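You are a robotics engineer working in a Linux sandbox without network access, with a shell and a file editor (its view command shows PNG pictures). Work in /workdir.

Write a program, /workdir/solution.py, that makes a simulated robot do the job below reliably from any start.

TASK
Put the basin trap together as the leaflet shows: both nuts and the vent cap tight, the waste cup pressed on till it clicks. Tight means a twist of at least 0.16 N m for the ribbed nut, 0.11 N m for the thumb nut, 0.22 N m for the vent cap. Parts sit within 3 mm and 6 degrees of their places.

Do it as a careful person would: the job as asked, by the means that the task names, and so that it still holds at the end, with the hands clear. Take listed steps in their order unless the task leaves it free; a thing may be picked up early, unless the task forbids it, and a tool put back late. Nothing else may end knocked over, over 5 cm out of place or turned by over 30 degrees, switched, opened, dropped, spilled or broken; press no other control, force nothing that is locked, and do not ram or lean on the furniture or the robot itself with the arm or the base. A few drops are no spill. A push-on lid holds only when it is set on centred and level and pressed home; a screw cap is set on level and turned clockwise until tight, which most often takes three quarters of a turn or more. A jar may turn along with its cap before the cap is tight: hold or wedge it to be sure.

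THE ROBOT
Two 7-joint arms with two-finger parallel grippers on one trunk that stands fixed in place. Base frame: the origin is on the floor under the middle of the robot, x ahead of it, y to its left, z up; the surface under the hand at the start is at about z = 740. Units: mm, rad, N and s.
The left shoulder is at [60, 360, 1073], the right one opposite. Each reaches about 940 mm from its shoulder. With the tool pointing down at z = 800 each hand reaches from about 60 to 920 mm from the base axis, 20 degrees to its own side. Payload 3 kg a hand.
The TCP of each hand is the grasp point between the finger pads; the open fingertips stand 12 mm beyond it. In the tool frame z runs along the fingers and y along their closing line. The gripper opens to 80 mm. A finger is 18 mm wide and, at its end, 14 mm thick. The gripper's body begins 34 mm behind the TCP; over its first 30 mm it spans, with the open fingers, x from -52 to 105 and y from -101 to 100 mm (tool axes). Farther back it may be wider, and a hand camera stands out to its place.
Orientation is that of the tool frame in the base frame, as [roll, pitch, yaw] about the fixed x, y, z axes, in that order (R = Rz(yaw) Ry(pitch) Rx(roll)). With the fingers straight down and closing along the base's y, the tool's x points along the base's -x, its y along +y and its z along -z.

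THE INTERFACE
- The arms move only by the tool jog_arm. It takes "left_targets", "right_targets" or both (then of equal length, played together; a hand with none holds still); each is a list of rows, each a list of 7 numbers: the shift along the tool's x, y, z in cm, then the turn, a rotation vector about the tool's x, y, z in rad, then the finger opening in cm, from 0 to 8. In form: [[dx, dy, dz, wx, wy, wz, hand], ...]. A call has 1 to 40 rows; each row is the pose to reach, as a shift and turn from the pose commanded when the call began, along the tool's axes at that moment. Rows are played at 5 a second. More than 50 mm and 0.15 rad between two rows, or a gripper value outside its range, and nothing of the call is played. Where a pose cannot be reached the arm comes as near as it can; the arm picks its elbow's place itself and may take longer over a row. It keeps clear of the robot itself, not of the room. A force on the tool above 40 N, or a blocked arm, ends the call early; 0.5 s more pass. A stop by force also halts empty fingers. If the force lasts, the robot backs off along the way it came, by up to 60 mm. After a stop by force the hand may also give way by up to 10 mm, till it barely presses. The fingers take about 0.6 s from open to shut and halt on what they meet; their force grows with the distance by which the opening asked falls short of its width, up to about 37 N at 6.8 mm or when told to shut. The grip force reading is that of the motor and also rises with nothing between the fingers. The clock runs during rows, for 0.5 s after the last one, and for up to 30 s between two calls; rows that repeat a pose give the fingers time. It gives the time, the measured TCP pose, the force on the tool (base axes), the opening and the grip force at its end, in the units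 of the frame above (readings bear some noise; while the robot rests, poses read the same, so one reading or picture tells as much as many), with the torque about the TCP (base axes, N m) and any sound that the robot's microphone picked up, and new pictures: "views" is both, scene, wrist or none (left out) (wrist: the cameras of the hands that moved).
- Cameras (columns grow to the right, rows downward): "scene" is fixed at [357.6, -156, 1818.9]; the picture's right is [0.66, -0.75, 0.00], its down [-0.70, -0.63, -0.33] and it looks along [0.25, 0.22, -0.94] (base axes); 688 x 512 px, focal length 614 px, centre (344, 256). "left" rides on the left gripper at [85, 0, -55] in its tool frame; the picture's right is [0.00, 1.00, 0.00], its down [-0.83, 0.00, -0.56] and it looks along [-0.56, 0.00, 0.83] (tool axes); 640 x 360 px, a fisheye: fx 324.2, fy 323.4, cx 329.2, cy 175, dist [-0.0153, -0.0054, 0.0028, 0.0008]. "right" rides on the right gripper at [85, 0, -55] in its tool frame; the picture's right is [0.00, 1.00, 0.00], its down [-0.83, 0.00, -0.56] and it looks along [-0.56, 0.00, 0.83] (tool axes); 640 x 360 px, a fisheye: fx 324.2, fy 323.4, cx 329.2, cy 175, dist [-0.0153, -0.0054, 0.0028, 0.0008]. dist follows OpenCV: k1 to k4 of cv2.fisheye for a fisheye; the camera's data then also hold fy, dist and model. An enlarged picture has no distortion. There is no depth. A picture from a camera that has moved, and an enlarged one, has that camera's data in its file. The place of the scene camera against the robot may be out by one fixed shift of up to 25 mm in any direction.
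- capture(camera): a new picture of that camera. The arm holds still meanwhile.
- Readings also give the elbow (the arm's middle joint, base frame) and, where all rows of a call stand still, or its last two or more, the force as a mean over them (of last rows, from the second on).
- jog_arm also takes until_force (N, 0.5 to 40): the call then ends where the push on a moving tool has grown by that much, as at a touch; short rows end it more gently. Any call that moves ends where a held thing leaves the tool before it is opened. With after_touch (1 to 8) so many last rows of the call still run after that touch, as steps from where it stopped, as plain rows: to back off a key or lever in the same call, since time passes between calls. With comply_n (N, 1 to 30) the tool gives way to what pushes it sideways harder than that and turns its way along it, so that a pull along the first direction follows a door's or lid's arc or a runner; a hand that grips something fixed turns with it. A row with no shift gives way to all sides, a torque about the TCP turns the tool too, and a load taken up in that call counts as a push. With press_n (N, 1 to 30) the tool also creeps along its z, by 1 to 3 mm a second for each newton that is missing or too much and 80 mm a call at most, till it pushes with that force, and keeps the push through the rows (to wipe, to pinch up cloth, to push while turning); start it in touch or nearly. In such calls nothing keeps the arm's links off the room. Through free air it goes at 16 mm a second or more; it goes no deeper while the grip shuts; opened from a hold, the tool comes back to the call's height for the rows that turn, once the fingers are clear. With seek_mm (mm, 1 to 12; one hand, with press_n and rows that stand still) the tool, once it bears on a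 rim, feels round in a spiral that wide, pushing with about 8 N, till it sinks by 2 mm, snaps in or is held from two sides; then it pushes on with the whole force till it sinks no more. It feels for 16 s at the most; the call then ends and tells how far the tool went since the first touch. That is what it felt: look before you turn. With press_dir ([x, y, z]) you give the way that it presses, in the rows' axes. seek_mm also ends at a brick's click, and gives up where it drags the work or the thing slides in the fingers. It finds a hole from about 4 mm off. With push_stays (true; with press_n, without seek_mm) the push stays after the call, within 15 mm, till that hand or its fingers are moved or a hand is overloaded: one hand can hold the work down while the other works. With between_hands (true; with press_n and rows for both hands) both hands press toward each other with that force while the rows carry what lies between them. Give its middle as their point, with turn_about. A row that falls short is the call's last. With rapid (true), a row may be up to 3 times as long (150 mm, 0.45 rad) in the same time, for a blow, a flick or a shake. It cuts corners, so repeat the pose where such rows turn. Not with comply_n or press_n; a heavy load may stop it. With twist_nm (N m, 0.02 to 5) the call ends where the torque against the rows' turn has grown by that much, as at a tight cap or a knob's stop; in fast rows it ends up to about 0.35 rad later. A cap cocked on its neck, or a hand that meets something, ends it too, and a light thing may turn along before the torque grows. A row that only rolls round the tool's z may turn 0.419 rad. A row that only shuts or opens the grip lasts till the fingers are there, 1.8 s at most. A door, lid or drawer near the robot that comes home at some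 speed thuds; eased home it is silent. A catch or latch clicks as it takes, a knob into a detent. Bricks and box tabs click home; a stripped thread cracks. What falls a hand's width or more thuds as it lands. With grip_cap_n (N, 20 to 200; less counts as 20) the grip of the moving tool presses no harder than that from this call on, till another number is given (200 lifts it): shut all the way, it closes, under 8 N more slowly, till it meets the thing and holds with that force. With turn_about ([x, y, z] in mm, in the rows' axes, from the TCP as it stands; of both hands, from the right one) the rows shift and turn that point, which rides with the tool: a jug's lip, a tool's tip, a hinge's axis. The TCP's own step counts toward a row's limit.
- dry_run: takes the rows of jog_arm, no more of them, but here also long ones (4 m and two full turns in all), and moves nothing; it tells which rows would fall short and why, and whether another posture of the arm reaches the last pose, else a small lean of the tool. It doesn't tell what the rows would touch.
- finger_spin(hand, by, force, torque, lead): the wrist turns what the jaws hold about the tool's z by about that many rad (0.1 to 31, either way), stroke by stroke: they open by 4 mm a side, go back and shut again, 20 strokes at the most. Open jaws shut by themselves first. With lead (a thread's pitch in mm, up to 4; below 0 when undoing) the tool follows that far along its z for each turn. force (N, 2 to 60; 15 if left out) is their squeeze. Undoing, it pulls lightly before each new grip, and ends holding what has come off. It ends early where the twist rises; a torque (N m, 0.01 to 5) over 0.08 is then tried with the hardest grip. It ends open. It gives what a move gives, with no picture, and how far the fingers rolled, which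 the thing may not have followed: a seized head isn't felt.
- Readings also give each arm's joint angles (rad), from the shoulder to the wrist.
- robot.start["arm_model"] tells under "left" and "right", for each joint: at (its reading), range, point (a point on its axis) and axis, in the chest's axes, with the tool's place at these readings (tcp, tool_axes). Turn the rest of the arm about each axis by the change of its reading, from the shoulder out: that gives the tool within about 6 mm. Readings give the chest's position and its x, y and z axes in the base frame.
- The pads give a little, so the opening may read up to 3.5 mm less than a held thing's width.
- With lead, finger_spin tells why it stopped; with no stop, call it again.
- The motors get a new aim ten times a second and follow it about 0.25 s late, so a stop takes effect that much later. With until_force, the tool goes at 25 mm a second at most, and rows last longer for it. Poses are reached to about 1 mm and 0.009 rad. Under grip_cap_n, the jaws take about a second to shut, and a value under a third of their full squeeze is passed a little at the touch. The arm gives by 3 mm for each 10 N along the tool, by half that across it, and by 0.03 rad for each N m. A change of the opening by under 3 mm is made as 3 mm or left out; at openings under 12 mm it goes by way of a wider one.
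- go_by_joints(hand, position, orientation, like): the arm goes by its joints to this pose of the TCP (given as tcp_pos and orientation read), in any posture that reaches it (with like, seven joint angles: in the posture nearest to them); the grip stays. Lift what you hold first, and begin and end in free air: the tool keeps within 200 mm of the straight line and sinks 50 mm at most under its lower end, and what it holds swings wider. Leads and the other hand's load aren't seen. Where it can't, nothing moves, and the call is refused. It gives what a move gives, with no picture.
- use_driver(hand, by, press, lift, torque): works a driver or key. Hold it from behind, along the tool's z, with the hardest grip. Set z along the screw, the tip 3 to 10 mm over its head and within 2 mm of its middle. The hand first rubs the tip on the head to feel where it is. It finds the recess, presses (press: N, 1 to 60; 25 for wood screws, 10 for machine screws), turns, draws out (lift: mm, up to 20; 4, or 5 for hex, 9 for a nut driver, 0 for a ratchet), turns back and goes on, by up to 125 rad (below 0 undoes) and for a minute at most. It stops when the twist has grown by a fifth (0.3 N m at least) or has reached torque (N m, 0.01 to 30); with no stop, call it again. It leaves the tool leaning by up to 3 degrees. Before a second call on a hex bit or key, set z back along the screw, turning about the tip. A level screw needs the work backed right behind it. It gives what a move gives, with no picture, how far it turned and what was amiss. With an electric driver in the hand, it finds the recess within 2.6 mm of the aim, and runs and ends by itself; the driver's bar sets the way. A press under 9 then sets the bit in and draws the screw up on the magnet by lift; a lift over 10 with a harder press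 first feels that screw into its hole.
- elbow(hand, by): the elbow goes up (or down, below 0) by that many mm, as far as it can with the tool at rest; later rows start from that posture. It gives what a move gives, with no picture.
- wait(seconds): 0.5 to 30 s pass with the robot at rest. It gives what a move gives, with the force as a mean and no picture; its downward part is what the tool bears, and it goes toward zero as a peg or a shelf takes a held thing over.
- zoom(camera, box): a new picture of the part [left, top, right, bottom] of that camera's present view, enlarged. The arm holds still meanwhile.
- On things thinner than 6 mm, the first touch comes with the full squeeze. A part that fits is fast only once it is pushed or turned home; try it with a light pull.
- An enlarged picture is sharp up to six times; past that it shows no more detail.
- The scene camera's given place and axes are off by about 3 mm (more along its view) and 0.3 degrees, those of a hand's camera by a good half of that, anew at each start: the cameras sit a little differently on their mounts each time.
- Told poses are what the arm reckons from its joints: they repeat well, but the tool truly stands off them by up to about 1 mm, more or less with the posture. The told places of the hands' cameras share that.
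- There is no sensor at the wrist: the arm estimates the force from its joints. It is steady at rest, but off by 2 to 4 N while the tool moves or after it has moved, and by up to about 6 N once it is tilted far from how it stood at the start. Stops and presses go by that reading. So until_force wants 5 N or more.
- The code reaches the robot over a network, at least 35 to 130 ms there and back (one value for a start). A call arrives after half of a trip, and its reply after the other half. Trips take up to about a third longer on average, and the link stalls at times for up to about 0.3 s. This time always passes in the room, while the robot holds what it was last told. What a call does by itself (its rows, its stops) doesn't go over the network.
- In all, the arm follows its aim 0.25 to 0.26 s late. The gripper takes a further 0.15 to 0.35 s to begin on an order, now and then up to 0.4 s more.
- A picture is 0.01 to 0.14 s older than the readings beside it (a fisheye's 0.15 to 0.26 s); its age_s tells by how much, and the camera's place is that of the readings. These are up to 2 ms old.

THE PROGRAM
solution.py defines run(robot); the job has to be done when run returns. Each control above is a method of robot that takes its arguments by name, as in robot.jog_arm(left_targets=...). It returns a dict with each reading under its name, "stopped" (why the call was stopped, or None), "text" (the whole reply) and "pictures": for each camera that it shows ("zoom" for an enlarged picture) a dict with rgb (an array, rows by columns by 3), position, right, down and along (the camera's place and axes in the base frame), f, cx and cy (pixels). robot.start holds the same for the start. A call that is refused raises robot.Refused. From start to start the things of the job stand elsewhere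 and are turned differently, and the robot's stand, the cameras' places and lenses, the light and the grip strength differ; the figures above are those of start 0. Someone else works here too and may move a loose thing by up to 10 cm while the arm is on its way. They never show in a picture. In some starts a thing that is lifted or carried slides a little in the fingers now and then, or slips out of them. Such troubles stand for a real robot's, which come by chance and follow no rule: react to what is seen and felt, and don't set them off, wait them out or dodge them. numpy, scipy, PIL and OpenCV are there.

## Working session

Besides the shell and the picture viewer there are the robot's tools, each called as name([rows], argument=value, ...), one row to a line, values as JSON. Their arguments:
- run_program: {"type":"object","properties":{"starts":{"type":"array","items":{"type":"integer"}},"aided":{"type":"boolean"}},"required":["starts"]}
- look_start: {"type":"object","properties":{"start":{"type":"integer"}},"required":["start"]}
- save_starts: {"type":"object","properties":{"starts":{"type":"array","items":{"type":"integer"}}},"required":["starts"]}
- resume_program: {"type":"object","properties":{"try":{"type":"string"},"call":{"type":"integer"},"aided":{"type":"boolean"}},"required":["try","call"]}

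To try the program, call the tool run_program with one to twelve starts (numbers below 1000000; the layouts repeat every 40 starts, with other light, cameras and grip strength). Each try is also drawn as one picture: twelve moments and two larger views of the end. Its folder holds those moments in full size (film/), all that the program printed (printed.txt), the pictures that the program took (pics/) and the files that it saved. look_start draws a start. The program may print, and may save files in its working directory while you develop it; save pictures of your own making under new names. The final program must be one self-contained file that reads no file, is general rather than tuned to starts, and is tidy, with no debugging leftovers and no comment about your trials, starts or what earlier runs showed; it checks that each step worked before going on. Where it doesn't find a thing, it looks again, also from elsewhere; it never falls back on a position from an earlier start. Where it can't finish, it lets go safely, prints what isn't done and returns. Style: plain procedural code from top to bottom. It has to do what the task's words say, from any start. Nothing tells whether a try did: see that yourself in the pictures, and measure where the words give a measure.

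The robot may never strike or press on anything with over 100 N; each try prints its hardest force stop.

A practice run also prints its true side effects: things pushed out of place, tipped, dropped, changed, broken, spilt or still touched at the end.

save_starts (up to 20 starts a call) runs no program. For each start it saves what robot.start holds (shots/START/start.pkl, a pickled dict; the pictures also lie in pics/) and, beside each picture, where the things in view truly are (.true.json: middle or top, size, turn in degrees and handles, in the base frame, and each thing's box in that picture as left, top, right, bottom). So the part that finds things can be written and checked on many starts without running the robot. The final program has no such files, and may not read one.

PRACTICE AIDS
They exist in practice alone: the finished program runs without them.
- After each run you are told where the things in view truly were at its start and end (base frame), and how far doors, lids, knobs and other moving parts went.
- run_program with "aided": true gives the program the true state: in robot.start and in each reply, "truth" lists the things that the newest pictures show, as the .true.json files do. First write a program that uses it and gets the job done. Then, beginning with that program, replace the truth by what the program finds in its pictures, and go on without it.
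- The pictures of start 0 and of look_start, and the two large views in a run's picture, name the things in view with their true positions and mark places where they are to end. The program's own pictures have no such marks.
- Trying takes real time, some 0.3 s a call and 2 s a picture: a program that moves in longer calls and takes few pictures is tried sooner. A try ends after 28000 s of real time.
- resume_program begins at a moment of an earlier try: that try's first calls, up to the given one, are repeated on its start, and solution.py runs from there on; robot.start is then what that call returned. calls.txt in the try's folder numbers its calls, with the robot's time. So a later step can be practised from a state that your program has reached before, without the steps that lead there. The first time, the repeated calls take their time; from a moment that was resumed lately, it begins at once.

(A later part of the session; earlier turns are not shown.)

```bash
cd /workdir; cat src/70_take* src/80_mount*
```

```text
# ---------------------------------------------------------------- taking and putting down

LEANS = np.linspace(-1.1, 0.8, 20)


def wall_span(name):
    """From where to where, as radii, a pair of flat pads holds a ring's wall."""
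    return np.sqrt(BORE[name] ** 2 - 64), RADIUS[name]


def grip_width(name, axis):
    return GRIP[name][1] if name in RINGS or upright(axis) else 2 * RADIUS[name] - 0.8


def open_for(name, axis=UP):
    """How far the jaws stand open to go round a part or a ring's wall."""
    if name in RINGS:
        return np.ptp(wall_span(name)) + (9 if upright(axis) else 14)
    return min(grip_width(name, axis) + (15 if upright(axis) else 22), 80)


def on_neck(name, foot):
    rim = PARTS[STEPS[name].neck][0]
    return np.linalg.norm((foot - rim)[:2]) < 25 and foot[2] > rim[2] - 45


def neck_and_parts(name):
    """The neck of a part and all parts that go on it."""
    return [STEPS[name].neck] + [other for other in STEPS if STEPS[other].neck == STEPS[name].neck]


def grip_place(name, foot, axis, axes, lift=0.0):
    """Where the tool holds a part when it has these axes. A tilted ring is taken at its high side."""
    pointing, closing = axes[:, 2], axes[:, 1]
    lowest = FINGERTIP * -pointing[2] + 9 * np.hypot(*pointing[:2])
    if name in RINGS:
        side = closing if upright(axis) or closing @ axis < 0 else -closing
        return foot + unit(side - axis * (side @ axis)) * np.mean(wall_span(name)) + UP * (GRIP[name][0] + lowest)
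    if upright(axis):
        return foot + axis * GRIP[name][0] + UP * lowest - 4 * pointing * [1, 1, 0]
    at, z = foot + axis * WAIST[name] - 3 * pointing, hull_points(name, foot, axis)[:, 2]
    return np.r_[at[:2], max(at[2], z.min() + 1.5 + lift + lowest, z.max() - 30)]


def grips(hand, name, foot, axis, parts, leans):
    """The choices of gripping a part that lies among these other parts."""
    yaws = easy_yaw(hand, foot) + np.linspace(-2.5, 2.5, 51 if len(leans) == 1 else 26)
    if np.hypot(*axis[:2]) > 0.15:
        yaws = np.arctan2(axis[1], axis[0]) + np.array([0, np.pi]) + np.pi / 2 * (name in RINGS)
    lifts = [0, 12] if not upright(axis) and RADIUS[name] > 15 and name not in RINGS else [0]
    ways = [(tool_axes(yaw, lean), lift) for lean in leans for yaw in yaws for lift in lifts if not lift or abs(lean) < 0.01]
    ats, frames = np.array([grip_place(name, foot, axis, *way) for way in ways]), np.array([way[0] for way in ways])
    field, floor = heights(parts, [name]), min(ground(foot), hull_points(name, foot, axis)[:, 2].min() + 3)
    if on_neck(name, foot):
        field, floor = heights(parts, neck_and_parts(name)), ats[:, 2].min() - FINGERTIP - 0.2
    merits = ease(hand, ats, frames, tool_points(open_for(name, axis) + 4), field, floor)
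    behind = ((hull_points(name, foot, axis) - ats[:, None]) @ frames)[..., 2].min(1) < 2.5 - PALM
    return [Pose(hand, at, axes, merit - 4 * abs(axes[2, 0]) - lift / 4)
            for at, (axes, lift), merit, bad in zip(ats, ways, merits, behind) if not bad]


def over_neck(hand, name, parts):
    """The choices of holding a part where it is set on."""
    rim = PARTS[STEPS[name].neck][0]
    at = rim + UP * (STEPS[name].set_on + GRIP[name][0] + FINGERTIP)
    tool = tool_points(open_for(name))
    if name in RINGS:
        tool = (tool_points(40) + [0, np.mean(wall_span(name)), 0]) @ turn([HOOK[name], 0, 0]).T
        tool = np.vstack([tool, tool * [1, -1, 1]])
    return poses_over(hand, at + UP * 8 * (name in RINGS), tool, heights(parts, neck_and_parts(name)), rim[2], -3)


def straight_grip(name, foot, axis, parts):
    """The easiest grip from straight above by a hand that also gets to the part's neck, if the part can be set on so."""
    options = []
    for hand in ARMS:
        there = easiest(over_neck(hand, name, parts))
        if there and (upright(axis) or name in RINGS):
            options += [grip._replace(ease=min(grip.ease, there.ease) + 0.3 * max(grip.ease, there.ease))
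                        for grip in grips(hand, name, foot, axis, parts, [0]) if grip.ease >= 0]
    return easiest(options)


def hold_of(name, at, axes):
    """How a part that stands as noted would sit in the tool."""
    foot, axis = PARTS[name]
    return {'name': name, 'foot': (foot - at) @ axes, 'axis': axis @ axes, 'width': grip_width(name, axis)}


def aim_at(robot, name, grip):
    """Looks at a part from over a grip, and gives the grip as it suits the part's true place."""
    (foot, axis), level = PARTS[name], abs(PARTS[name][1][2]) > 0.99
    fit = measure(robot, grip.hand, name, foot, axis, sideways=9, depth=1.5, tilt=0 if level else 0.2, above=-99)
    if fit.share < 0.7:
        raise forget(name)
    yaw = turn(UP * (0 if level else np.arctan2(*fit.axis[1::-1]) - np.arctan2(*axis[1::-1])))
    middle, eye = middle_of(name, foot, axis), hand_camera(grip.hand)['position']
    sight = middle_of(name, fit.foot, fit.axis) - eye
    seen = eye + sight * (middle[2] - eye[2]) / sight[2]
    PARTS[name] = seen + yaw @ (foot - middle), yaw @ axis
    return grip._replace(at=seen + yaw @ (grip.at - middle), axes=yaw @ grip.axes)


def take(robot, name, grip):
    """Grips a part and lifts it."""
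    hand, arm, axis = grip.hand, ARMS[grip.hand], PARTS[name][1]
    over = max(hull_points(name, *PARTS[name])[:, 2].max() + FINGERTIP + 18 - grip.at[2], 25)
    travel(robot, hand, grip.at + UP * over, grip.axes, open_for(name, axis))
    _, at, axes, _ = aim_at(robot, name, grip)
    move(robot, hand, at + UP * (over - 12), axes, rest=1)
    if name in RINGS:
        stopped = move(robot, hand, at - UP * 5, axes, step=4, until_force=5)
        touched = arm['at'][2] + GRIP[name][0] - at[2] if stopped else 0
        at = at + UP * touched
        clear = touched < 3.5 and not move(robot, hand, at, axes, rest=2)
    else:
        move(robot, hand, at, axes, step=5, rest=2, until_force=8)
        clear = arm['at'][2] < at[2] + 2.5
    if clear:
        move(robot, hand, at, axes, 0, rest=4, grip_cap_n=20 if name in RINGS else 200)
    if not clear or abs(arm['width'] - grip_width(name, axis)) > 2.6:
        move(robot, hand, opening=open_for(name, axis), rest=3)
        move(robot, hand, at + UP * over, axes, step=8)
        raise forget(name)
    arm['holds'] = dict(hold_of(name, arm['at'], arm['axes']), width=arm['width'])
    del PARTS[name]
    if move(robot, hand, at + UP * 25, axes, step=8, until_force=15 if on_neck(name, at) else None):
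        LAST_SEEN[name] = at
        let_go(robot, hand, over)
        raise Trouble(f'the {TITLE[name]} is stuck')


def check_load(robot, hand):
    """Measures how a part sits in the fingers."""
    arm, holds = ARMS[hand], ARMS[hand]['holds']
    for reach, tilt in ((3, 0.12), (10, 0.5)):
        fit = measure(robot, hand, holds['name'], *load_pose(hand), sideways=reach, depth=reach, tilt=tilt)
        if fit.share > 0.65:
            holds.update(foot=(fit.foot - arm['at']) @ arm['axes'], axis=fit.axis @ arm['axes'])
            return
    raise Trouble(f"the {TITLE[holds['name']]} is not to be made out in the fingers")


def let_go(robot, hand, rise):
    """Opens the jaws a little and draws the hand up by so many mm."""
    arm = ARMS[hand]
    holds, arm['holds'] = arm['holds'], None
    at, axes, opening = arm['at'], arm['axes'], arm['width'] + 13
    if holds and holds['name'] in RINGS:
        at = at - axes[:, 1] * np.sign(holds['foot'][1]) * (2.5 if holds['name'] == 'gasket' else 0)
        opening = {'washer': 18, 'ring': 17, 'gasket': 16}[holds['name']]
    move(robot, hand, at, axes, opening, rest=5)
    move(robot, hand, at + UP * rise, axes, step=8)


def free_spots(name, near):
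    """Places on the bare table with room for a part and the fingers round it; the nearest and handiest come first."""
    free = (cv2.morphologyEx(BARE.astype(np.uint8), cv2.MORPH_CLOSE, np.ones((25, 25), np.uint8)) > 0) & (heights(PARTS, [name]) <= TABLE)
    room_round = cv2.distanceTransform(np.pad(free, 1).astype(np.uint8), cv2.DIST_L2, 3)[1:-1:10, 1:-1:10] * CELL
    wide = room_round > RADIUS[name] + 40
    spots, rim = GRID[::10, ::10][wide], PARTS[STEPS[name].neck][0]
    cost = (np.linalg.norm(spots - near[:2], axis=1) + 2 * np.linalg.norm(spots - rim[:2] + [150, 0], axis=1)
            - 3 * np.minimum(room_round[wide], 110))
    return [np.r_[spot, TABLE] for spot in spots[np.argsort(cost)]]


def landing(holds, lean):
    """For a held part that is put down at this lean: the height of the tool over the table, and how badly it turns out.

    That is infinite where the hand would meet the table."""
    name, axes = holds['name'], tool_axes(0, lean)
    part = (hull_points(name, holds['foot'], holds['axis']) @ axes[2]).min()
    fingers = FINGERTIP * np.cos(lean) + 9 * abs(np.sin(lean))
    height, tilt = max(-part, fingers + 1), tilt_of(axes @ holds['axis'])
    rest = RESTS[name][round(np.degrees(tilt))]
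    near = RESTS[name][np.clip(round(np.degrees(tilt)) + np.array([-8, 8]), 0, 180)]
    cost = 30 * near.max() + 12 * abs(tilt - rest) + (height + part) / 3 + abs(lean)
    return height, cost if height + (HAND @ axes[2]).min() > 5 else np.inf


def stand(hand, holds, spot, lean):
    """The easiest pose at this lean in which a hand puts a part on a spot."""
    frames = np.array([tool_axes(easy_yaw(hand, spot) + yaw, lean) for yaw in np.linspace(-2.3, 2.3, 13)])
    ats = spot + UP * landing(holds, lean)[0] - frames @ middle_of(holds['name'], holds['foot'], holds['axis']) * [1, 1, 0]
    merits = ease(hand, ats + UP, frames, tool_points(holds['width'] + 15, holds), heights(PARTS, [holds['name']]), TABLE)
    return easiest(Pose(hand, *choice) for choice in zip(ats, frames, merits))


def put_down(robot, down):
    """Puts the part that a hand holds on the table."""
    arm, name = ARMS[down.hand], ARMS[down.hand]['holds']['name']
    travel(robot, down.hand, down.at + UP * 20, down.axes)
    move(robot, down.hand, down.at - UP * 5, down.axes, step=4, until_force=6)
    foot, axis = load_pose(down.hand)
    let_go(robot, down.hand, max(hull_points(name, foot, axis)[:, 2].max() + 30 - arm['at'][2], 25))
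    PARTS[name] = np.r_[foot[:2], TABLE], UP
    if tilt_of(axis) > 0.3:
        LAST_SEEN[name] = middle_of(name, foot, axis)


def bring(robot, name, later):
    """Puts a part more upright if it has fallen, and on a spot where it can be taken from straight above,
    also once the parts stand as in later. Tells whether a way to do so was found."""
    foot, axis = PARTS[name]
    leans = [0] if name in RINGS or on_neck(name, foot) else LEANS
    best = {}
    for grip in sorted((grip for hand in ARMS for grip in grips(hand, name, foot, axis, PARTS, leans)), key=lambda grip: grip.ease):
        if grip.ease >= 0:
            best[grip.hand, *np.round(axis @ grip.axes, 2)] = grip, hold_of(name, grip.at, grip.axes)
    ways = [(landing(holds, lean)[1] - grip.ease / 2, grip, holds, lean) for grip, holds in best.values() for lean in LEANS]
    ways = sorted((way for way in ways if way[0] < np.inf), key=lambda way: way[0])
    handy = (spot for spot in free_spots(name, foot)[:60] if straight_grip(name, spot, UP, later))
    spots = [spot for _, spot in zip(range(8), handy)] if ways else []
    for cost, grip, holds, lean in ways[:40]:
        for spot in spots:
            if stand(grip.hand, holds, spot, lean):
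                take(robot, name, grip)
                put_down(robot, stand(grip.hand, ARMS[grip.hand]['holds'], spot, lean) or stand(grip.hand, holds, spot, lean))
                return True
    return False


def fetch(robot, name):
    """Takes a part so that it can be set on; one that has fallen or stands badly is first put right. Gives the hand."""
    for _ in range(5):
        if name in LAST_SEEN:
            search(robot, name)
        grip = straight_grip(name, *PARTS[name], PARTS)
        if grip:
            take(robot, name, grip)
            return grip.hand
        if not bring(robot, name, PARTS):
            LAST_SEEN[name] = middle_of(name, *PARTS[name])
            break
    raise Trouble(f'no hand gets at the {TITLE[name]}')


def clear_away(robot):
    """Puts whatever a hand still holds on the table."""
    for hand, arm in ARMS.items():
        if arm['holds']:
            lean = min(LEANS, key=lambda lean: landing(arm['holds'], lean)[1])
            downs = (stand(hand, arm['holds'], spot, lean) for spot in free_spots(arm['holds']['name'], arm['at'])[:60])
            down = next(filter(None, downs), None)
            if not down:
                raise Trouble(f"there is no room to put the {TITLE[arm['holds']['name']]} down")
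            put_down(robot, down)


# ---------------------------------------------------------------- putting together

def home_of(name):
    return PARTS[STEPS[name].neck][0] + UP * STEPS[name].home


def at_turn_of(name):
    """How the parts will stand when this one's turn has come."""
    return {**PARTS, **{other: (home_of(other), UP) for other in steps_before(name)}}


def sits(name):
    """Tells whether a part is on its neck at least as far as the hand brings it."""
    (foot, axis), step = PARTS[name], STEPS[name]
    off, tilt = foot - PARTS[step.neck][0], tilt_of(axis)
    return np.hypot(*off[:2]) < 4.5 and tilt < 0.3 and off[2] + RADIUS[name] * np.sin(tilt) < step.set_on + 3


def set_on(robot, hand, name):
    """Lowers the part that a hand holds onto its neck, as far as it goes without force, and lets go of it."""
    arm, step, hook = ARMS[hand], STEPS[name], HOOK.get(name, 0)
    rim, guide = PARTS[step.neck][0], PARTS[step.guide][0]
    aim, axes = np.r_[guide[:2], rim[2] + step.clear], easiest(over_neck(hand, name, PARTS)).axes
    far = unit(axes @ arm['holds']['foot'] * [1, 1, 0]) * (hook > 0)
    wanted = unit(UP + far * hook)
    axes = swing(axes @ arm['holds']['axis'], wanted) @ axes
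    travel(robot, hand, aim + UP * 40 - axes @ arm['holds']['foot'], axes)
    for nudge in ((0, 0, 0), (0, 0, 0), (1.2, 0, 0), (-1.2, 0, 0), (0, 1.2, 0), (0, -1.2, 0)):
        check_load(robot, hand)
        if angle_between(load_pose(hand)[1], wanted) > 0.04:
            axes = swing(load_pose(hand)[1], wanted) @ arm['axes']
            if tilt_of(-axes[:, 2]) > 0.35:
                raise Trouble(f'the {TITLE[name]} has tipped in the fingers')
            move(robot, hand, aim + UP * 40 - axes @ arm['holds']['foot'], axes, rest=3)
        fit = measure(robot, hand, step.guide, guide, depth=0.3, above=HEIGHT[step.guide] - 25)
        if fit.share > 0.65:
            aim[:2] = fit.foot[:2]
        at = aim + axes @ (nudge - arm['holds']['foot'])
        move(robot, hand, at + UP * (3 + 20 * hook) + 1.2 * far, axes, step=10, rest=2)
        if hook:
            move(robot, hand, at + UP * 0.3 + 1.2 * far, axes, step=2, rest=1)
            move(robot, hand, at + UP * 0.3 - 0.4 * far, axes, rest=1)
        move(robot, hand, at + UP * (step.set_on - step.clear - 2) - 0.4 * far, axes, step=4, until_force=6)
        if load_pose(hand)[0][2] < rim[2] + step.set_on + 1.8:
            break
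        move(robot, hand, at + UP * 40, axes, step=10, rest=3)
    else:
        raise Trouble(f'the {TITLE[name]} does not go on')
    if hook:
        back, tip = swing(wanted, unit(UP + far * hook / 4)), arm['at'] + axes[:, 2] * FINGERTIP + 3 * far
        move(robot, hand, tip + back @ (arm['at'] - tip) - UP * 0.5, back @ axes, rest=1)
    if name in ('nut', 'cap'):
        spin(robot, hand, name, 3, lead=THREADS[name][1])
    let_go(robot, hand, 35)
    PARTS[name] = np.r_[aim[:2], rim[2] + step.set_on], UP


def press_down(robot, hand, name, yaw, opening, face, force):
    """Presses with both fingertips on a part's face, which lies so far over its foot."""
    step = STEPS[name]
    at = np.r_[PARTS[step.guide][0][:2], home_of(name)[2] + face + FINGERTIP]
    over, axes = at + UP * (step.clear - step.home + HEIGHT[name] - face + 8), tool_axes(easy_yaw(hand, at) + yaw)
    travel(robot, hand, over, axes)
    move(robot, hand, over, axes, opening, rest=4)
    move(robot, hand, at - UP * (1 + 0.6 * force), axes, step=3, until_force=force)
    move(robot, hand, over, axes, step=10)


def in_place(robot, hand, name):
    """Tells whether a part sits where it belongs, and if so notes it as mounted."""
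    home = home_of(name)
    pose = viewpoints(name, home)[hand]
    travel(robot, hand, pose.at, pose.axes, 80)
    picture = close_up(robot, hand, hull_points(name, home, UP, HEIGHT[name] - 35), 8)
    fit = fit_part(picture, name, home, UP, 5, 5, 0.15, HEIGHT[name] - 35, stack_under(name, home))
    top = home + UP * HEIGHT[name]
    sight = unit(fit.foot + fit.axis * HEIGHT[name] - picture['position'])
    seen = picture['position'] + sight * (top[2] - picture['position'][2]) / sight[2]
    good = (fit.share > 0.62 and colour_share(picture, ARMS[hand]['table tint'], name, fit) > 0.3
            and np.linalg.norm(seen - top) < 2.6 and abs(fit.foot[2] - home[2]) < 4 and tilt_of(fit.axis) < 0.07)
    if good:
        PARTS[name] = seen - UP * HEIGHT[name], UP
        MOUNTED.append(name)
    return good


def spin(robot, hand, name, by, **lead):
    """Turns a part clockwise by so many rad, or till the twist is well over what counts as tight. Tells whether it is."""
    reply = note(robot.finger_spin(hand=hand, by=by, force=25, torque=THREADS[name][0], **lead))
    ARMS[hand].update(holds=None, opening=ARMS[hand]['width'])
    return 'twist' in (reply['stopped'] or '')


def screw_tight(robot, hand, name):
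    """Screws down a part that sits on its thread. The pipe keeps the palm from following the ribbed nut down."""
    arm, foot = ARMS[hand], PARTS[name][0]
    axes = tool_axes(easy_yaw(hand, foot))
    at = grip_place(name, foot, UP, axes) - UP * 8 * (name == 'nut')
    over = np.r_[at[:2], PARTS[STEPS[name].neck][0][2] + max(STEPS[name].clear + 8, STEPS[name].set_on + HEIGHT[name]) + 22]
    travel(robot, hand, over, axes, open_for(name))
    move(robot, hand, at, axes, step=4, rest=2, until_force=5)
    move(robot, hand, opening=0, rest=4, grip_cap_n=200)
    lead = {} if name == 'nut' else {'lead': THREADS[name][1]}
    tight = abs(arm['width'] - GRIP[name][1]) < 3 and any(spin(robot, hand, name, 20, **lead) for _ in range(4))
    move(robot, hand, opening=max(arm['width'], open_for(name)), rest=3)
    move(robot, hand, over, step=10)
    if not tight:
        raise forget(name)


def side_holds(hand, other):
    """Ways for a hand to come at the waste cup from the side while the other one works over it: path, axes and joints."""
    cup = PARTS['cup'][0] + UP * 17.5
    frames = np.repeat([tool_axes(yaw, lean) for lean in (1.5, 1.3) for yaw in np.radians(np.arange(-120, 25, 6))], 40, 0)
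    low, high = ARMS[hand]['model']['range'].T
    joints = np.random.default_rng(0).uniform(low + 0.3, high - 0.3, (len(frames), 7))
    over = cup[None] + UP * 55, tool_axes(easy_yaw(other, cup))[None]
    working = arm_points(other, elbow_up(other, *over)[0], np.zeros((0, 3)))[0, ::20] + UP * 30
    field, merit, path = heights(PARTS, neck_and_parts('cup')), 0.7 + frames[:, 2, 2], []
    for back, up in ((2, 0), (70, 0), (70, 90), (70, 180), (70, 250)):
        ats = cup - back * frames[..., 2] + UP * up
        joints, leeway = solve_joints(hand, ats, frames, joints)
        kept = room(arm_points(hand, joints, tool_points(60)), field, TABLE)
        merit = np.minimum(merit, np.minimum(leeway, 0.1 + kept / 20 - (kept < 3)))
        if not path:
            links = chain(hand, joints)[0]
            links = links[:, 3:4] + np.linspace(0, 1, 5)[:, None] * (links[:, 4:5] - links[:, 3:4])
            merit = np.minimum(merit, np.linalg.norm(links[:, :, None] - working, axis=3).min((1, 2)) / 150 - 0.8)
            merit = np.minimum(merit, links[:, 0, 1] * np.sign(ARMS[hand]['shoulder'][1]) / 300 - 0.4)
        good = merit > 0.1
        frames, joints, merit, path = frames[good], joints[good], merit[good], [each[good] for each in path + [ats]]
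        if not good.any():
            return []
    near = np.linalg.norm(joints - ARMS[hand]['joints'], axis=1)
    return [([ats[k] for ats in path], frames[k], joints[k]) for k in np.argsort(0.03 * near - merit)[:6]]


def go_by_joints(robot, hand, at, axes, joints):
    """Takes a hand to a pose in the posture nearest to these joint angles, if the robot finds a way. Tells whether it did."""
    position, orientation = at - ARMS[hand]['bias'], Rotation.from_matrix(axes).as_euler('xyz')
    try:
        note(robot.go_by_joints(hand=hand, position=position.tolist(), orientation=orientation.tolist(), like=joints.tolist()))
    except robot.Refused:
        return False
    return True


def hold_cup(robot, hand, ways):
    """Takes the waste cup from the side, so that it can't turn."""
    arm = ARMS[hand]
    for path, axes, joints in ways:
        if go_by_joints(robot, hand, path[-1], axes, joints):
            break
    else:
        raise Trouble(f'the {hand} hand finds no way to the waste cup')
    arm['steadies'] = path, axes
    stopped = move(robot, hand, path[1], axes, 62, step=20, rest=2)
    stopped = stopped or move(robot, hand, path[0], axes, step=5, rest=2, until_force=8)
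    if np.linalg.norm(arm['at'] - path[0]) > 3:
        raise Trouble(f'the {hand} hand does not get at the waste cup ({stopped or "out of reach"})')
    move(robot, hand, path[0], axes, 0, rest=5, grip_cap_n=200)
    if abs(arm['width'] - 40) > 3:
        raise Trouble(f'the {hand} hand has no hold on the waste cup')


def leave_cup(robot, hand):
    arm = ARMS[hand]
    path, axes = arm.pop('steadies')
    move(robot, hand, opening=62, rest=5)
    move(robot, hand, np.r_[path[1][:2], max(arm['at'][2], path[1][2])], axes, step=10)
    move(robot, hand, path[-1], axes, step=20)
    at, axes = resting_pose(hand)
    joints = elbow_up(hand, at[None], axes[None])[0][0]
    if not any(go_by_joints(robot, hand, at + shift, axes, joints) for shift in ([0, 0, 60], [100, 0, 60], [200, 0, 100])):
        raise Trouble(f'the {hand} hand finds no way back')


def screw_thumb_nut(robot):
    """The cup and its pipe turn freely, so one hand holds the cup while the other turns the nut. Gives the latter."""
    for hand, holder in (('right', 'left'), ('left', 'right')):
        ways = easiest(over_neck(hand, 'thumb', PARTS)) and side_holds(holder, hand)
        if ways:
            break
    else:
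        raise Trouble('the waste cup can not be held')
    for each in ARMS:
        park(robot, each)
    try:
        hold_cup(robot, holder, ways)
        screw_tight(robot, hand, 'thumb')
    finally:
        park(robot, hand)
        if 'steadies' in ARMS[holder]:
            leave_cup(robot, holder)
    return hand


def nearest_hand(name):
    """Of the hands that get over a part's place, the one that is nearer to it."""
    return min(viewpoints(name, home_of(name)), key=lambda hand: np.linalg.norm(ARMS[hand]['at'] - home_of(name)))


def finish(robot, name):
    """Screws or presses home a part that sits on its neck, if it needs that. Tells whether it is then in its place."""
    hand = nearest_hand(name)
    if name == 'thumb':
        hand = screw_thumb_nut(robot)
    elif name in THREADS:
        screw_tight(robot, hand, name)
    elif name == 'cup':
        for force in (30, 36, 40):
            if not CLICKS:
                press_down(robot, hand, name, 0, 43.5, 39.2, force)
    return (name != 'cup' or CLICKS) and in_place(robot, hand, name)


def mount(robot, name):
    """Does one step of the leaflet, or what is left of it."""
    if name in LAST_SEEN:
        search(robot, name)
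    if sits(name):
        for yaw in (0, 1.57) if name in RINGS else ():
            press_down(robot, nearest_hand(name), name, yaw, 2 * BORE[name] + 2, HEIGHT[name], 6)
        if finish(robot, name):
            return
        LAST_SEEN[name] = PARTS[name][0]
    hand = fetch(robot, name)
    CLICKS.clear()
    set_on(robot, hand, name)
    if not finish(robot, name):
        raise forget(name)


def make_handy(robot, name):
    """Moves a part that could not be taken from straight above when its turn comes."""
    if name in LAST_SEEN:
        search(robot, name)
    if not straight_grip(name, *PARTS[name], at_turn_of(name)):
        bring(robot, name, at_turn_of(name))


def persist(robot, tries, job, *args):
    """Does a job with empty hands, trying again after a trouble. Tells whether it got done."""
    for _ in range(tries):
        try:
            clear_away(robot)
            job(robot, *args)
            return True
        except (Trouble, robot.Refused) as trouble:
            print(f'Trouble: {trouble}.')
    return False


def run(robot):
    read_start(robot)
    if (persist(robot, 3, survey) and all(persist(robot, 3, calibrate, hand) for hand in ARMS)
            and persist(robot, 3, measure_necks)):
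        for name in STEPS:
            if name not in LAST_SEEN:
                persist(robot, 3, make_handy, name)
        for name in STEPS:
            if not persist(robot, 8, mount, name):
                break
    for hand in ARMS:
        persist(robot, 2, park, hand)
    left = [TITLE[name] for name in STEPS if name not in MOUNTED]
    print('Not mounted: ' + ', '.join(left) if left else 'The trap is put together.')
```

```bash
cd /workdir; cat dev/log.py dev/mk.sh dev/rs.sh dev/t_grip.py dev/t_l3.py dev/ed.py dev/util.py; ls runs | tail -10
```

```text
# ---- development only
import pickle as _pk, time as _tm, sys as _sys, traceback as _tb
np.set_printoptions(suppress=True,linewidth=250,precision=2)
_N={'inlet pipe':'pipe','blue washer':'washer','red ring':'ring','valve seat':'seat','valve float':'float','black gasket':'gasket','strainer':'strainer','drain cover':'cover','ribbed nut':'nut','vent cap':'cap','waste cup':'cup','thumb nut':'thumb'}
_calls=open('calls.pkl','wb'); _said=set(); _T={}; _c=[0,0,0.0]; _f=open('log.txt','w')
def _log(*a): print('[%d t%.0f]'%(_c[0],_c[2]),*a,file=_f); _f.flush()
def _who():
    fr=_sys._getframe(2); n=[]
    while fr and len(n)<2:
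        x=fr.f_code.co_name
        if x not in('follow','move','pass_over','close_up','measure','call','<lambda>','fit_part','wrapped','<listcomp>','<genexpr>'): n.append(x)
        fr=fr.f_back
    return '<'.join(n)
class _Spy:
    def __init__(s,r): s.r=r; s.start=r.start; s.Refused=r.Refused
    def __getattr__(s,name):
        fn=getattr(s.r,name)
        def call(**k):
            try: r=fn(**k)
            except s.r.Refused as e: _log(name,'REFUSED',e); raise
            _c[0]+=1; _c[2]=r.get('time_s',_c[2])
            for t in r.get('truth',[]) or []:
                if t['name'] in _N: _T[_N[t['name']]]=(_c[0],t)
            if name in('zoom','capture'): return r
            _pk.dump((_c[0],name,_who(),k,{a:b for a,b in r.items() if a not in('pictures','truth','text')}),_calls); _calls.flush()
            h=k.get('hand') or ('left' if 'left_targets' in k else 'right')
            extra=[l[:160] for l in r['text'].split('\n') if not l.startswith(('left_','right_','chest','time_s','stops so far','left joints','right joints','truth'))]
            extra=['TOUCH' if 'changed by as much' in e else e for e in extra if not e.startswith('stops so far') and not('leant' in e and e in _said)]; _said.update(extra)
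            opts={a:b for a,b in k.items() if a in('until_force','by','lead','torque','press_n')}
            if extra or opts or name!='jog_arm' or 'travel' not in _who():
                _log(_who(),name if name!='jog_arm' else '',h[0],np.array(r[h+'_tcp_pos']),'w',r[h+'_width'],'F',np.array(r[h+'_ft_force']),opts or '',extra or '')
            return r
        return call
def overlay(pic,name,foot,axis,above=-12,stack=(),text=''):
    im=pic['rgb'].copy(); Fm=swing(UP,axis)
    if 'hidden' in pic: im[pic['hidden']>0]=im[pic['hidden']>0]//2+np.uint8([60,0,0])
    P,T,W=visible_edges(name,(pic['position']-foot)@Fm,above,stack)
    for (u,v),w in zip(project(pic,foot+P@Fm.T),W):
        if abs(u)<5000 and abs(v)<5000: cv2.circle(im,(int(round(u)),int(round(v))),2,(255,0,255) if w==1 else (0,255,255),-1)
    cv2.putText(im,text,(5,30),0,1,(255,255,0),2)
    return im
_fit=fit_part
def fit_part(picture,name,foot,axis=UP,sideways=6.0,depth=4.0,tilt=0.0,above=-12,stack=()):
    out=_fit(picture,name,foot,axis,sideways,depth,tilt,above,stack); f,a,q,sup=out; _c[1]+=1; who=_who().split('<')[0]
    k=dict(depth=depth,tilt=tilt,above=above,stack=stack)
    cv2.imwrite('fit_%03d_%s.jpg'%(_c[1],name),overlay(picture,name,f,a,above,stack,'%d %s %s %.2f'%(_c[1],name,who,q))[...,::-1],[1,80])
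    p={x:y for x,y in picture.items() if x!='edges'}; p['rgb']=cv2.imencode('.jpg',p['rgb'],[1,97,cv2.IMWRITE_JPEG_SAMPLING_FACTOR,cv2.IMWRITE_JPEG_SAMPLING_FACTOR_444])[1]; p['hidden']=cv2.imencode('.png',p['hidden'])[1]
    h=min(ARMS,key=lambda h:np.linalg.norm(ARMS[h]['at']-picture['position'])); R=ARMS[h]['axes']
    tr=_T.get(name); tr=tr[1] if tr and tr[0]==_c[0] else None
    _pk.dump(dict(pic=p,name=name,foot=foot,axis=axis,sideways=sideways,k=k,out=tuple(out),who=who,tint=ARMS[h].get('table tint'),true=tr),open('fit_%03d_%s.pkl'%(_c[1],name),'wb'))
    col=''
    if name in STEPS and 'table tint' in ARMS[h] and 'inlet' in PARTS: col='col %.2f'%colour_share(picture,ARMS[h]['table tint'],name,out)
    _log('  FIT',_c[1],who,name,f,'d(tool)',np.round((f-foot)@R,1),'tilt',np.round(np.degrees(a@R)[:2],1),'up %.0f'%np.degrees(tilt_of(a)),'share %.2f sup %.0f'%(q,sup),col,' true %s tilt %s'%(tr['centre'],tr['tilt']) if tr else '')
    return out
_as_view=as_view; _v=[0]
def as_view(picture,at,axes,width):
    _v[0]+=1; p=dict(picture,rgb=cv2.imencode('.png',picture['rgb'])[1]); _pk.dump((p,at,axes,width),open('view_%03d.pkl'%_v[0],'wb'))
    cv2.imwrite('view_%03d.jpg'%_v[0],picture['rgb'][...,::-1]); return _as_view(picture,at,axes,width)
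def _state(): return _pk.dumps(dict(ARMS=ARMS,FIXTURES=FIXTURES,PARTS=PARTS,LAST_SEEN=LAST_SEEN,MOUNTED=MOUNTED,BARE=np.packbits(BARE)))
def _wrap(name,after=None):
    fn=globals()[name]
    def wrapped(*a,**k):
        tag=' '.join(x for x in a if isinstance(x,str))
        if name not in('clear_away','find_parts','make_handy'): _log('==',name,tag)
        if name in('mount','screw_thumb_nut','bring'): open('state_%d.pkl'%_c[0],'wb').write(_state())
        try: r=fn(*a,**k)
        except Trouble as t: _log('!! TROUBLE in',name,t); raise
        if after: _log('  ->',after(r,*a))
        return r
    globals()[name]=wrapped
_wrap('mount'); _wrap('make_handy'); _wrap('bring',lambda r,*a:r); _wrap('search',lambda r,robot,n:PARTS[n]); _wrap('in_place',lambda r,*a:bool(r)); _wrap('clear_away'); _wrap('screw_thumb_nut')
_wrap('calibrate',lambda r,robot,h:ARMS[h]['lens_shift'])
_wrap('survey',lambda r,*a:{n:(p[0][:2].round().tolist(),round(float(p[1]),2)) for n,p in FIXTURES.items()})
_wrap('find_parts',lambda r,*a:' '.join('%s%s%.2f%s'%(n,v[0].round().astype(int).tolist(),v[2],'' if v[1][2]>.99 else ' axis %s'%v[1]) for n,v in r.items()))
_run=run
def run(robot):
    t=_tm.time()
    try: _run(_Spy(robot))
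    except Exception: _log(_tb.format_exc()); raise
    _log('END mounted',len(MOUNTED),'real %.0f s cpu %.0f s'%(_tm.time()-t,_tm.process_time()))
#!/bin/bash
# dev build: src + logging (+ extra file given as argument); 'final' = src only
cd /workdir
if [ "$1" = final ]; then cat src/*.py > solution.py; else cat src/*.py $1 dev/log.py > solution.py; fi
python3 -m py_compile solution.py && python3 dev/lint.py
#!/bin/bash
# dev/rs.sh TRY CALL [TRY CALL ...] < extra : dev build with those states inlined; extra defines run() and calls restore(robot)
cd /workdir
python3 - "$@" > /tmp/extra.py <<'PY'
import sys,base64,zlib
a=sys.argv[1:]
b=[(int(c),base64.b64encode(zlib.compress(open('/workdir/runs/%s/state_%s.pkl'%(t,c),'rb').read())).decode()) for t,c in zip(a[::2],a[1::2])]
print('''
def restore(robot):
    import pickle,base64,zlib
    all_=[(c,pickle.loads(zlib.decompress(base64.b64decode(b)))) for c,b in %r]
    c,s=min(all_,key=lambda cs:sum(np.linalg.norm(cs[1]['ARMS'][h]['at']-robot.start[h+'_tcp_pos']) for h in ARMS if h+'_tcp_pos' in robot.start))
    for h in ARMS: ARMS[h].update(s['ARMS'][h])
    FIXTURES.update(s['FIXTURES']); PARTS.update(s['PARTS']); LAST_SEEN.update(s['LAST_SEEN']); MOUNTED.extend(s['MOUNTED'])
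    BARE[:]=np.unpackbits(s['BARE'])[:BARE.size].reshape(BARE.shape)>0
    [ARMS[h].setdefault('aim',ARMS[h]['at']) for h in ARMS]; note(robot.start); _c[0]=c
'''%b)
PY
cat >> /tmp/extra.py
dev/mk.sh /tmp/extra.py
import sys,time,pickle; sys.path.insert(0,'dev')
from util import *; import cv2
L=lib('80'); globals().update(L)
np.set_printoptions(suppress=True,linewidth=220,precision=2)
class R: start=pickle.load(open('shots/11/start.pkl','rb'))
read_start(R)
FX=pickle.load(open('data/fixtures.pkl','rb'))
def fake_take(robot,name,g):
    print('[bring %s %s lean %.2f'%(name,g.hand,-np.arcsin(g.axes[2,0])),end=' '); ARMS[g.hand]['holds']=hold_of(name,g.at,g.axes); del PARTS[name]
def fake_put(robot,d):
    a=ARMS[d.hand]; h,a['holds']=a['holds'],None; foot=d.at+d.axes@h['foot']; ax=d.axes@h['axis']
    print('->',foot.round(),'tilt %.2f]'%tilt_of(ax),end=' '); PARTS[h['name']]=np.r_[foot[:2],740],UP
L['take']=fake_take; L['put_down']=fake_put
def setup(i):
    d=sdata(i); T={NAMES[k]:t for k,t in d['truth'].items()}
    views=[as_view(p,p['at'],p['axes'],80) for p in d['pics']]; FIXTURES.update(FX[i]); PARTS.clear()
    BARE[:] = from_above(views, ['table'], TABLE) > 0.6
    for n in STEPS: PARTS[n]=np.r_[T[n]['centre'][:2],T[n]['foot_top_z'][0]],UP
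    PARTS['inlet'], PARTS['vent'] = ((rim, UP) for rim in placed('trap', [(0, 45, 125), (0, -45, 145)]))
if __name__=='__main__':
  for i in [int(a) for a in sys.argv[1:]]:
    setup(i); t0=time.time()
    print(i,FIXTURES['trap'][0][:2],end=': ')
    for cur in STEPS: make_handy(None,cur)
    for cur in STEPS:
        g=straight_grip(cur,*PARTS[cur],PARTS)
        if not g:
            if not bring(None,cur,PARTS): print('[%s NO WAY]'%cur,end=' ')
        else:
            h,at,ax,_=g; j,_=elbow_up(h,at[None],ax[None]); sp=within_reach(h,at[None],ax[None])[1]; rm=room(arm_points(h,j,tool_points(open_for(cur)+4)),heights(PARTS,[cur]),PARTS[cur][0][2])
            print('%s:%s%s'%(cur[:4],h[0],'' if rm[0]>=9 and sp[0]>15 else '(room %d spare %d)'%(rm[0],sp[0])),end=' ')
        if cur=='thumb':
            for h in ARMS: ARMS[h]['joints']=elbow_up(h,*[x[None] for x in resting_pose(h)])[0][0]
            for hand,holder in (('right','left'),('left','right')):
                w=easiest(over_neck(hand,'thumb',PARTS)) and side_holds(holder,hand)
                if w: print('(holder %s %d ways, dir %s)'%(holder,len(w),w[0][1][:,2]),end=' '); break
            else: print('(NO HOLDER)',end=' ')
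        PARTS[cur]=home_of(cur),UP
        if not viewpoints(cur,home_of(cur)): print('[NO VIEW]',end=' ')
    print('%.0fs'%(time.time()-t0),flush=True)
import sys; sys.path.insert(0,'dev')
from t_grip import *
for i in range(20):
    setup(i); tr=FIXTURES['trap'][0]
    near={n:(PARTS[n][0]-tr)[:2].round().astype(int).tolist() for n in STEPS}
    print(i,tr[:2],'leaflet',(FIXTURES['leaflet'][0]-tr)[:2],round(FIXTURES['leaflet'][1],2),{n:v for n,v in near.items() if abs(v[1])<230 and v[0]>-30 and n not in RINGS})
for i,name in ((0,'thumb'),(3,'thumb')):
    setup(i); foot=PARTS[name][0]; field=heights(PARTS,[name])
    for hand in ARMS:
        fr=np.array([tool_axes(y,l) for l in LEANS for y in np.radians(np.arange(0,360,6))]); ats=np.array([grip_place(name,foot,UP,a) for a in fr])
        j,lee=elbow_up(hand,ats,fr); sp=within_reach(hand,ats,fr)[1]; tool=tool_points(open_for(name)+4)
        pts=arm_points(hand,j,tool); kt=room(pts[:,:len(tool)],field,740); ka=room(pts[:,len(tool):],field,740)
        ok=np.flatnonzero((kt>=0)&(sp>0)&(lee>0))
        print(i,hand,[(int(k%60*6),round(float(LEANS[k//60]),1),int(kt[k]),int(ka[k]),int(sp[k])) for k in ok[np.argsort(-np.minimum(kt,ka)[ok])][:12]])
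def sub(path, old, new):
    import glob
    path=glob.glob('/workdir/src/%s*'%path)[0] if len(path)==2 else path
    s=open(path).read()
    assert s.count(old)==1, (path, s.count(old), old)
    open(path,'w').write(s.replace(old,new))
def redef(path, name, new):
    """replace the top-level function name by the text new"""
    import glob, re
    path=glob.glob('/workdir/src/%s*'%path)[0]
    s=open(path).read()
    m=re.search(r'^def %s\(.*?(?=^\S|\Z)'%name, s[s.index('def %s('%name):].replace('def %s('%name,'def %s('%name,1), re.S|re.M)
    a=s.index('def %s('%name); rest=s[a+4:]; e=re.search(r'^\S',rest[rest.index('\n'):],re.M)
    b=a+4+rest.index('\n')+e.start() if e else len(s)
    open(path,'w').write(s[:a]+(new.strip('\n')+'\n\n\n' if new.strip() else '')+s[b:])
import json, numpy as np, glob, os
from PIL import Image
def load(path):
    path=path.replace('.png','').replace('.json','')
    d=json.load(open(path+'.json'))
    d={k:(np.array(v) if isinstance(v,list) else v) for k,v in d.items()}
    d['rgb']=np.array(Image.open(path+'.png').convert('RGB'))
    return d
def montage(ims,out,cols,size=None):
    import cv2
    if size: ims=[cv2.resize(i,(size,int(i.shape[0]*size/i.shape[1])),interpolation=cv2.INTER_AREA) for i in ims]
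    h=max(i.shape[0] for i in ims); w=max(i.shape[1] for i in ims)
    S=np.zeros((h*((len(ims)+cols-1)//cols),w*min(cols,len(ims)),3),np.uint8)
    for k,i in enumerate(ims): S[(k//cols)*h:(k//cols)*h+i.shape[0],(k%cols)*w:(k%cols)*w+i.shape[1]]=i if i.ndim==3 else i[...,None]
    Image.fromarray(S).save(out)
def lib(upto='99'):
    ns={}
    for f in sorted(glob.glob('/workdir/src/*.py')):
        if os.path.basename(f)[:2]<=upto: exec(compile(open(f).read(),f,'exec'),ns)
    return ns
def sdata(i):
    import pickle, cv2
    d=pickle.load(open('/workdir/data/survey_%d.pkl'%i,'rb'))
    for p in d['pics']: p['rgb']=cv2.imdecode(p['rgb'],1)
    return d
NAMES={'inlet pipe':'pipe','blue washer':'washer','red ring':'ring','valve seat':'seat','valve float':'float','black gasket':'gasket','strainer':'strainer','drain cover':'cover','ribbed nut':'nut','vent cap':'cap','waste cup':'cup','thumb nut':'thumb','ribbed board':'board','leaflet':'leaflet'}
022_start17
022_start18
022_start19
023_start17
024_start11
024_start17
025_start17
026_start11
027_start18
028_start18
```

```bash
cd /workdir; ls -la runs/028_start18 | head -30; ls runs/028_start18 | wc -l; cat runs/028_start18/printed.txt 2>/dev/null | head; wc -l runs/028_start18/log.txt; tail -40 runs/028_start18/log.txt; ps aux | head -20
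```

```text
total 1424
drwxr-xr-x  4 agent agent    4096 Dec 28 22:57 .
drwxr-xr-x 48 agent agent    4096 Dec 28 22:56 ..
-rw-r--r--  1 agent agent     959 Jan  1  1970 calls.txt
drwxr-xr-x  2 agent agent    4096 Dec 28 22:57 film
-rw-r--r--  1 agent agent 1333683 Jan  1  1970 film.png
-rw-r--r--  1 agent agent    3688 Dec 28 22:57 log.txt
drwxr-xr-x  2 agent agent    4096 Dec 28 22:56 pics
-rw-r--r--  1 agent agent    5311 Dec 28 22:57 printed.txt
-rw-r--r--  1 agent agent   87557 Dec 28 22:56 solution.py
7
at [784.7  29.9 990.1] [ 0.38  1.13  0.14  0.49 -0.13  1.52  0.45]
(0, 0, -30) 3 2 cmd [  0.   0. -30.] meas-cmd [ 0.3 -0.3 -0.4] tilt [-0. -0.  1.] [ 1.   2.7 -0.1]
(0, 0, 30) 3 2 cmd [0. 0. 0.] meas-cmd [-0.3 -0.1 -0.5] tilt [-0. -0.  1.] [-0.1 -0.3 -1.1]
(0, 0, -30) 3 2 cmd [  0.   0. -30.] meas-cmd [0.2 0.  0. ] tilt [-0. -0.  1.] [1.  2.8 1.4]
(0, 0, 0) 1 5 cmd [  0.   0. -30.] meas-cmd [ 0.1 -0.1 -0.1] tilt [-0. -0.  1.] [0.9 2.8 1.3]
(0, 0, 30) 3 2 cmd [0. 0. 0.] meas-cmd [-0.2 -0.5 -0.5] tilt [-0. -0.  1.] [-1.3  0.6 -1.6]
(0, 0, -30) 10 2 cmd [  0.   0. -30.] meas-cmd [ 0.8 -0.1 -0.4] tilt [-0. -0.  1.] [-0.2 -0.4 -1.8]
(0, 0, -5) 2 2 cmd [  0.   0. -35.] meas-cmd [ 0.9 -0.1 -0.1] tilt [-0. -0.  1.] [ 0.3  0.  -0.4]
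(0, 0, -5) 2 2 cmd [  0.   0. -40.] meas-cmd [ 0.3  0.1 -0.4] tilt [-0. -0.  2.] [ 0.6 -0.6 -0.2]
(0, 0, -5) 2 0 cmd [  0.   0. -45.] meas-cmd [ 0.7 -0.3 -0.4] tilt [-0. -0.  2.] [ 0.5  0.2 -0.4]
55 runs/028_start18/log.txt
[16 t27] raw<run  l [784.2  29.8 944.8] w 80.0 F [-0.4  0.4 -1.5]  
[17 t28] raw<run  l [784.2  29.8 944.8] w 80.0 F [-0.2  0.5 -1.5]  
[18 t30] raw<run  l [785.2  29.7 944.8] w 80.0 F [-0.7  1.6 -0.9]  
[19 t31] raw<run  l [785.2  29.7 944.9] w 80.0 F [-0.6  1.5 -1. ]  
[20 t32] raw<run  l [785.5  30.6 944.9] w 80.0 F [-0.2  0.7 -1.7]  
[21 t33] raw<run  l [785.5  30.6 944.8] w 80.0 F [-0.2  0.8 -1.6]  
[22 t35] raw<run  l [785.8  31.6 944.8] w 80.0 F [-0.8  0.9 -1.5]  
[23 t36] raw<run  l [785.5  30.8 944.6] w 80.0 F [ 0.1  0.9 -0.3]  
[24 t37] raw<run  l [785.5  30.8 944.7] w 80.0 F [ 0.1  0.9 -0.3]  
[25 t38] raw<run  l [785.2  29.7 944.7] w 80.0 F [-0.4  1.8 -0.2]  
[26 t40] raw<run  l [785.3  29.7 944.7] w 80.0 F [-0.5  1.8 -0.3]  
[27 t41] raw<run  l [784.7  30.2 990. ] w 80.0 F [-0.2  0.7 -1.7]  
[28 t44] run<run  l [561.2  99.9 989.7] w 80.0 F [1.2 1.3 0.2]  
[29 t46] raw<run  l [561.1  99.8 960. ] w 80.0 F [ 1.8 -0.2  1.7]  
[30 t48] raw<run  l [560.9  99.9 989.4] w 80.0 F [-0.2  1.4  0.5]  
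[31 t50] raw<run  l [561.1  99.9 960.1] w 80.0 F [ 0.4 -0.3  1.1]  
[32 t51] raw<run  l [561.2  99.9 960.2] w 80.0 F [ 0.4 -0.3  1.2]  
[33 t53] raw<run  l [561.   99.9 990.2] w 80.0 F [ 0.3 -0.6 -1. ]  
[34 t56] raw<run  l [561.1  99.6 959.7] w 80.0 F [0.2 0.3 0.7]  
[35 t58] raw<run  l [561.1  99.6 955.2] w 80.0 F [-0.9 -0.2  0.8]  
[36 t59] raw<run  l [561.   99.6 949.7] w 80.0 F [-0.8  0.7 -0.4]  
[37 t60] raw<run  l [561.3  99.4 945.1] w 80.0 F [ 0.7 -0.6  0.1]  
[38 t61] raw<run  l [560.2  99.6 945.2] w 80.0 F [ 0.7 -1.1 -0.2]  
[39 t62] raw<run  l [560.2  99.6 945.1] w 80.0 F [ 0.8 -1.1 -0.2]  
[40 t64] raw<run  l [559.3 100.  945.2] w 80.0 F [ 0.  -0.5 -1.5]  
[41 t65] raw<run  l [559.3 100.  945.1] w 80.0 F [ 0.  -0.4 -1.4]  
[42 t66] raw<run  l [559.3 100.  945.1] w 80.0 F [ 0.  -0.4 -1.5]  
[43 t68] raw<run  l [560.4  99.6 945.2] w 80.0 F [ 0.4  0.9 -0.5]  
[44 t69] raw<run  l [560.4  99.6 945.2] w 80.0 F [ 0.4  0.9 -0.5]  
[45 t70] raw<run  l [561.2  99.6 945.2] w 80.0 F [-0.3 -0.1  0.1]  
[46 t71] raw<run  l [561.2  99.6 945.2] w 80.0 F [-0.3  0.   0. ]  
[47 t73] raw<run  l [561.6 100.4 945.3] w 80.0 F [-1.  -0.8 -0.6]  
[48 t74] raw<run  l [561.6 100.4 945.2] w 80.0 F [-1.  -0.8 -0.6]  
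[49 t75] raw<run  l [562.  101.5 945.1] w 80.0 F [-0.6 -1.2 -0.8]  
[50 t76] raw<run  l [561.6 100.2 944.8] w 80.0 F [-0.5 -0.9 -0.8]  
[51 t78] raw<run  l [561.6 100.2 944.9] w 80.0 F [-0.5 -1.  -0.9]  
[52 t79] raw<run  l [561.1  99.3 945.2] w 80.0 F [-0.8 -0.3 -0.8]  
[53 t80] raw<run  l [561.1  99.3 945.2] w 80.0 F [-0.9 -0.2 -0.9]  
[54 t82] raw<run  l [561.2  99.5 990.1] w 80.0 F [-0.1 -0.1  0.6]  
[54 t82] END mounted 0 real 55 s cpu 0 s
USER       PID %CPU %MEM    VSZ   RSS TTY      STAT START   TIME COMMAND
root         1  0.2  0.3  65964 13572 ?        S<Ll 17:55   0:39 /process_api --firecracker-init --addr 0.0.0.0:2024 --max-ws-buffer-size 32768 --block-local-connections --log-vsock-port 5002 --control-vsock-port 5001 --listen-vsock-port 2024 --tcp-readiness-only --auth-required
root         2  0.0  0.0      0     0 ?        S    17:55   0:00 [kthreadd]
root         3  0.0  0.0      0     0 ?        S    17:55   0:00 [pool_workqueue_release]
root         4  0.0  0.0      0     0 ?        I<   17:55   0:00 [kworker/R-rcu_gp]
root         5  0.0  0.0      0     0 ?        I<   17:55   0:00 [kworker/R-sync_wq]
root         6  0.0  0.0      0     0 ?        I<   17:55   0:00 [kworker/R-kvfree_rcu_reclaim]
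root         7  0.0  0.0      0     0 ?        I<   17:55   0:00 [kworker/R-slub_flushwq]
root         8  0.0  0.0      0     0 ?        I<   17:55   0:00 [kworker/R-netns]
root        10  0.0  0.0      0     0 ?        I<   17:55   0:00 [kworker/0:0H-kblockd]
root        13  0.0  0.0      0     0 ?        I<   17:55   0:00 [kworker/R-mm_percpu_wq]
root        14  0.0  0.0      0     0 ?        S    17:55   0:00 [ksoftirqd/0]
root        15  0.0  0.0      0     0 ?        I    17:55   0:00 [rcu_preempt]
root        16  0.0  0.0      0     0 ?        S    17:55   0:00 [rcu_exp_par_gp_kthread_worker/0]
root        17  0.0  0.0      0     0 ?        S    17:55   0:00 [rcu_exp_gp_kthread_worker]
root        18  0.0  0.0      0     0 ?        S    17:55   0:00 [migration/0]
root        19  0.0  0.0      0     0 ?        I<   17:55   0:00 [kworker/R-vmap_drain]
root        20  0.0  0.0      0     0 ?        I<   17:55   0:00 [kworker/R-vmap_drain_helpers]
root        21  0.0  0.0      0     0 ?        S    17:55   0:00 [cpuhp/0]
root        22  0.0  0.0      0     0 ?        S    17:55   0:00 [cpuhp/1]
```

```bash
cd /workdir; time python3 dev/t_l3.py 2>&1 | cut -c1-420
```

```text
0 [690.  71.] leaflet [276. -66.] 0.14 {'thumb': [90, -51]}
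1 [591. -79.] leaflet [ 288. -111.] 0.14 {'seat': [97, 10]}
2 [537. -28.] leaflet [249. 108.] 0.07 {'seat': [99, 7], 'float': [-10, -165]}
3 [591. -79.] leaflet [216. -90.] -0.07 {'thumb': [71, -25]}
4 [687. -31.] leaflet [318. -87.] -0.28 {'pipe': [19, 161], 'cap': [-3, -191]}
5 [591. 119.] leaflet [ 264. -123.] 0.1 {'float': [108, -28]}
6 [639.  23.] leaflet [306. -57.] 0.07 {'cover': [140, -118]}
7 [ 537. -229.] leaflet [294. -96.] -0.17 {'seat': [-7, -169], 'cap': [106, -116]}
8 [690. -28.] leaflet [288.  42.] 0.03 {'seat': [136, -204], 'float': [146, -90]}
9 [540. -28.] leaflet [303. -96.] 0.03 {'pipe': [131, 26], 'nut': [230, 173], 'seat': [-8, -168], 'thumb': [48, -187]}
10 [489. -79.] leaflet [288. -90.] -0.07 {'nut': [12, 195], 'float': [-5, -181], 'cap': [59, -151]}
11 [591.  71.] leaflet [ 246. -132.] -0.03 {'seat': [-5, -225]}
12 [639. -25.] leaflet [ 279. -165.] 0.0 {'thumb': [92, -91]}
13 [738. -28.] leaflet [ 231. -156.] -0.03 {'cap': [54, -222]}
14 [642. -28.] leaflet [327.  60.] 0.1 {'pipe': [141, 44], 'seat': [40, -198], 'cap': [114, -82]}
15 [687.  71.] leaflet [339.  30.] 0.17 {'seat': [51, -147]}
16 [591.  71.] leaflet [339. -24.] 0.07 {'float': [90, 50], 'cover': [103, -153]}
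17 [588. -28.] leaflet [ 252. -117.] 0.21 {'thumb': [37, -198]}
18 [786.  71.] leaflet [306.  75.] 0.0 {'float': [29, -210], 'cup': [151, 169]}
19 [639. 122.] leaflet [243. -36.] -0.17 {'thumb': [40, -220]}
0 left [(162, 0.0, 0, 21, 2), (168, 0.0, 0, 21, 2), (174, 0.0, 0, 21, 2), (180, 0.0, 0, 21, 2), (186, 0.0, 0, 21, 2), (192, 0.0, 0, 21, 2), (198, 0.0, 0, 21, 2)]
0 right []
3 left []
3 right []
real	0m24.143s
user	0m19.476s
sys	0m2.435s
```

```bash
cd /workdir; ls shots/3/pics shots/0/pics 2>/dev/null; ls data | head -50
```

```text
shots/0/pics:
000_left.json
000_left.png
000_left.true.json
000_right.json
000_right.png
000_right.true.json
000_scene.json
000_scene.png
000_scene.true.json

shots/3/pics:
000_left.json
000_left.png
000_left.true.json
000_right.json
000_right.png
000_right.true.json
000_scene.json
000_scene.png
000_scene.true.json
fixtures.pkl
src_v1
survey_0.pkl
survey_1.pkl
survey_10.pkl
survey_11.pkl
survey_12.pkl
survey_13.pkl
survey_14.pkl
survey_15.pkl
survey_16.pkl
survey_17.pkl
survey_18.pkl
survey_19.pkl
survey_2.pkl
survey_3.pkl
survey_4.pkl
survey_5.pkl
survey_6.pkl
survey_7.pkl
survey_8.pkl
survey_9.pkl
```

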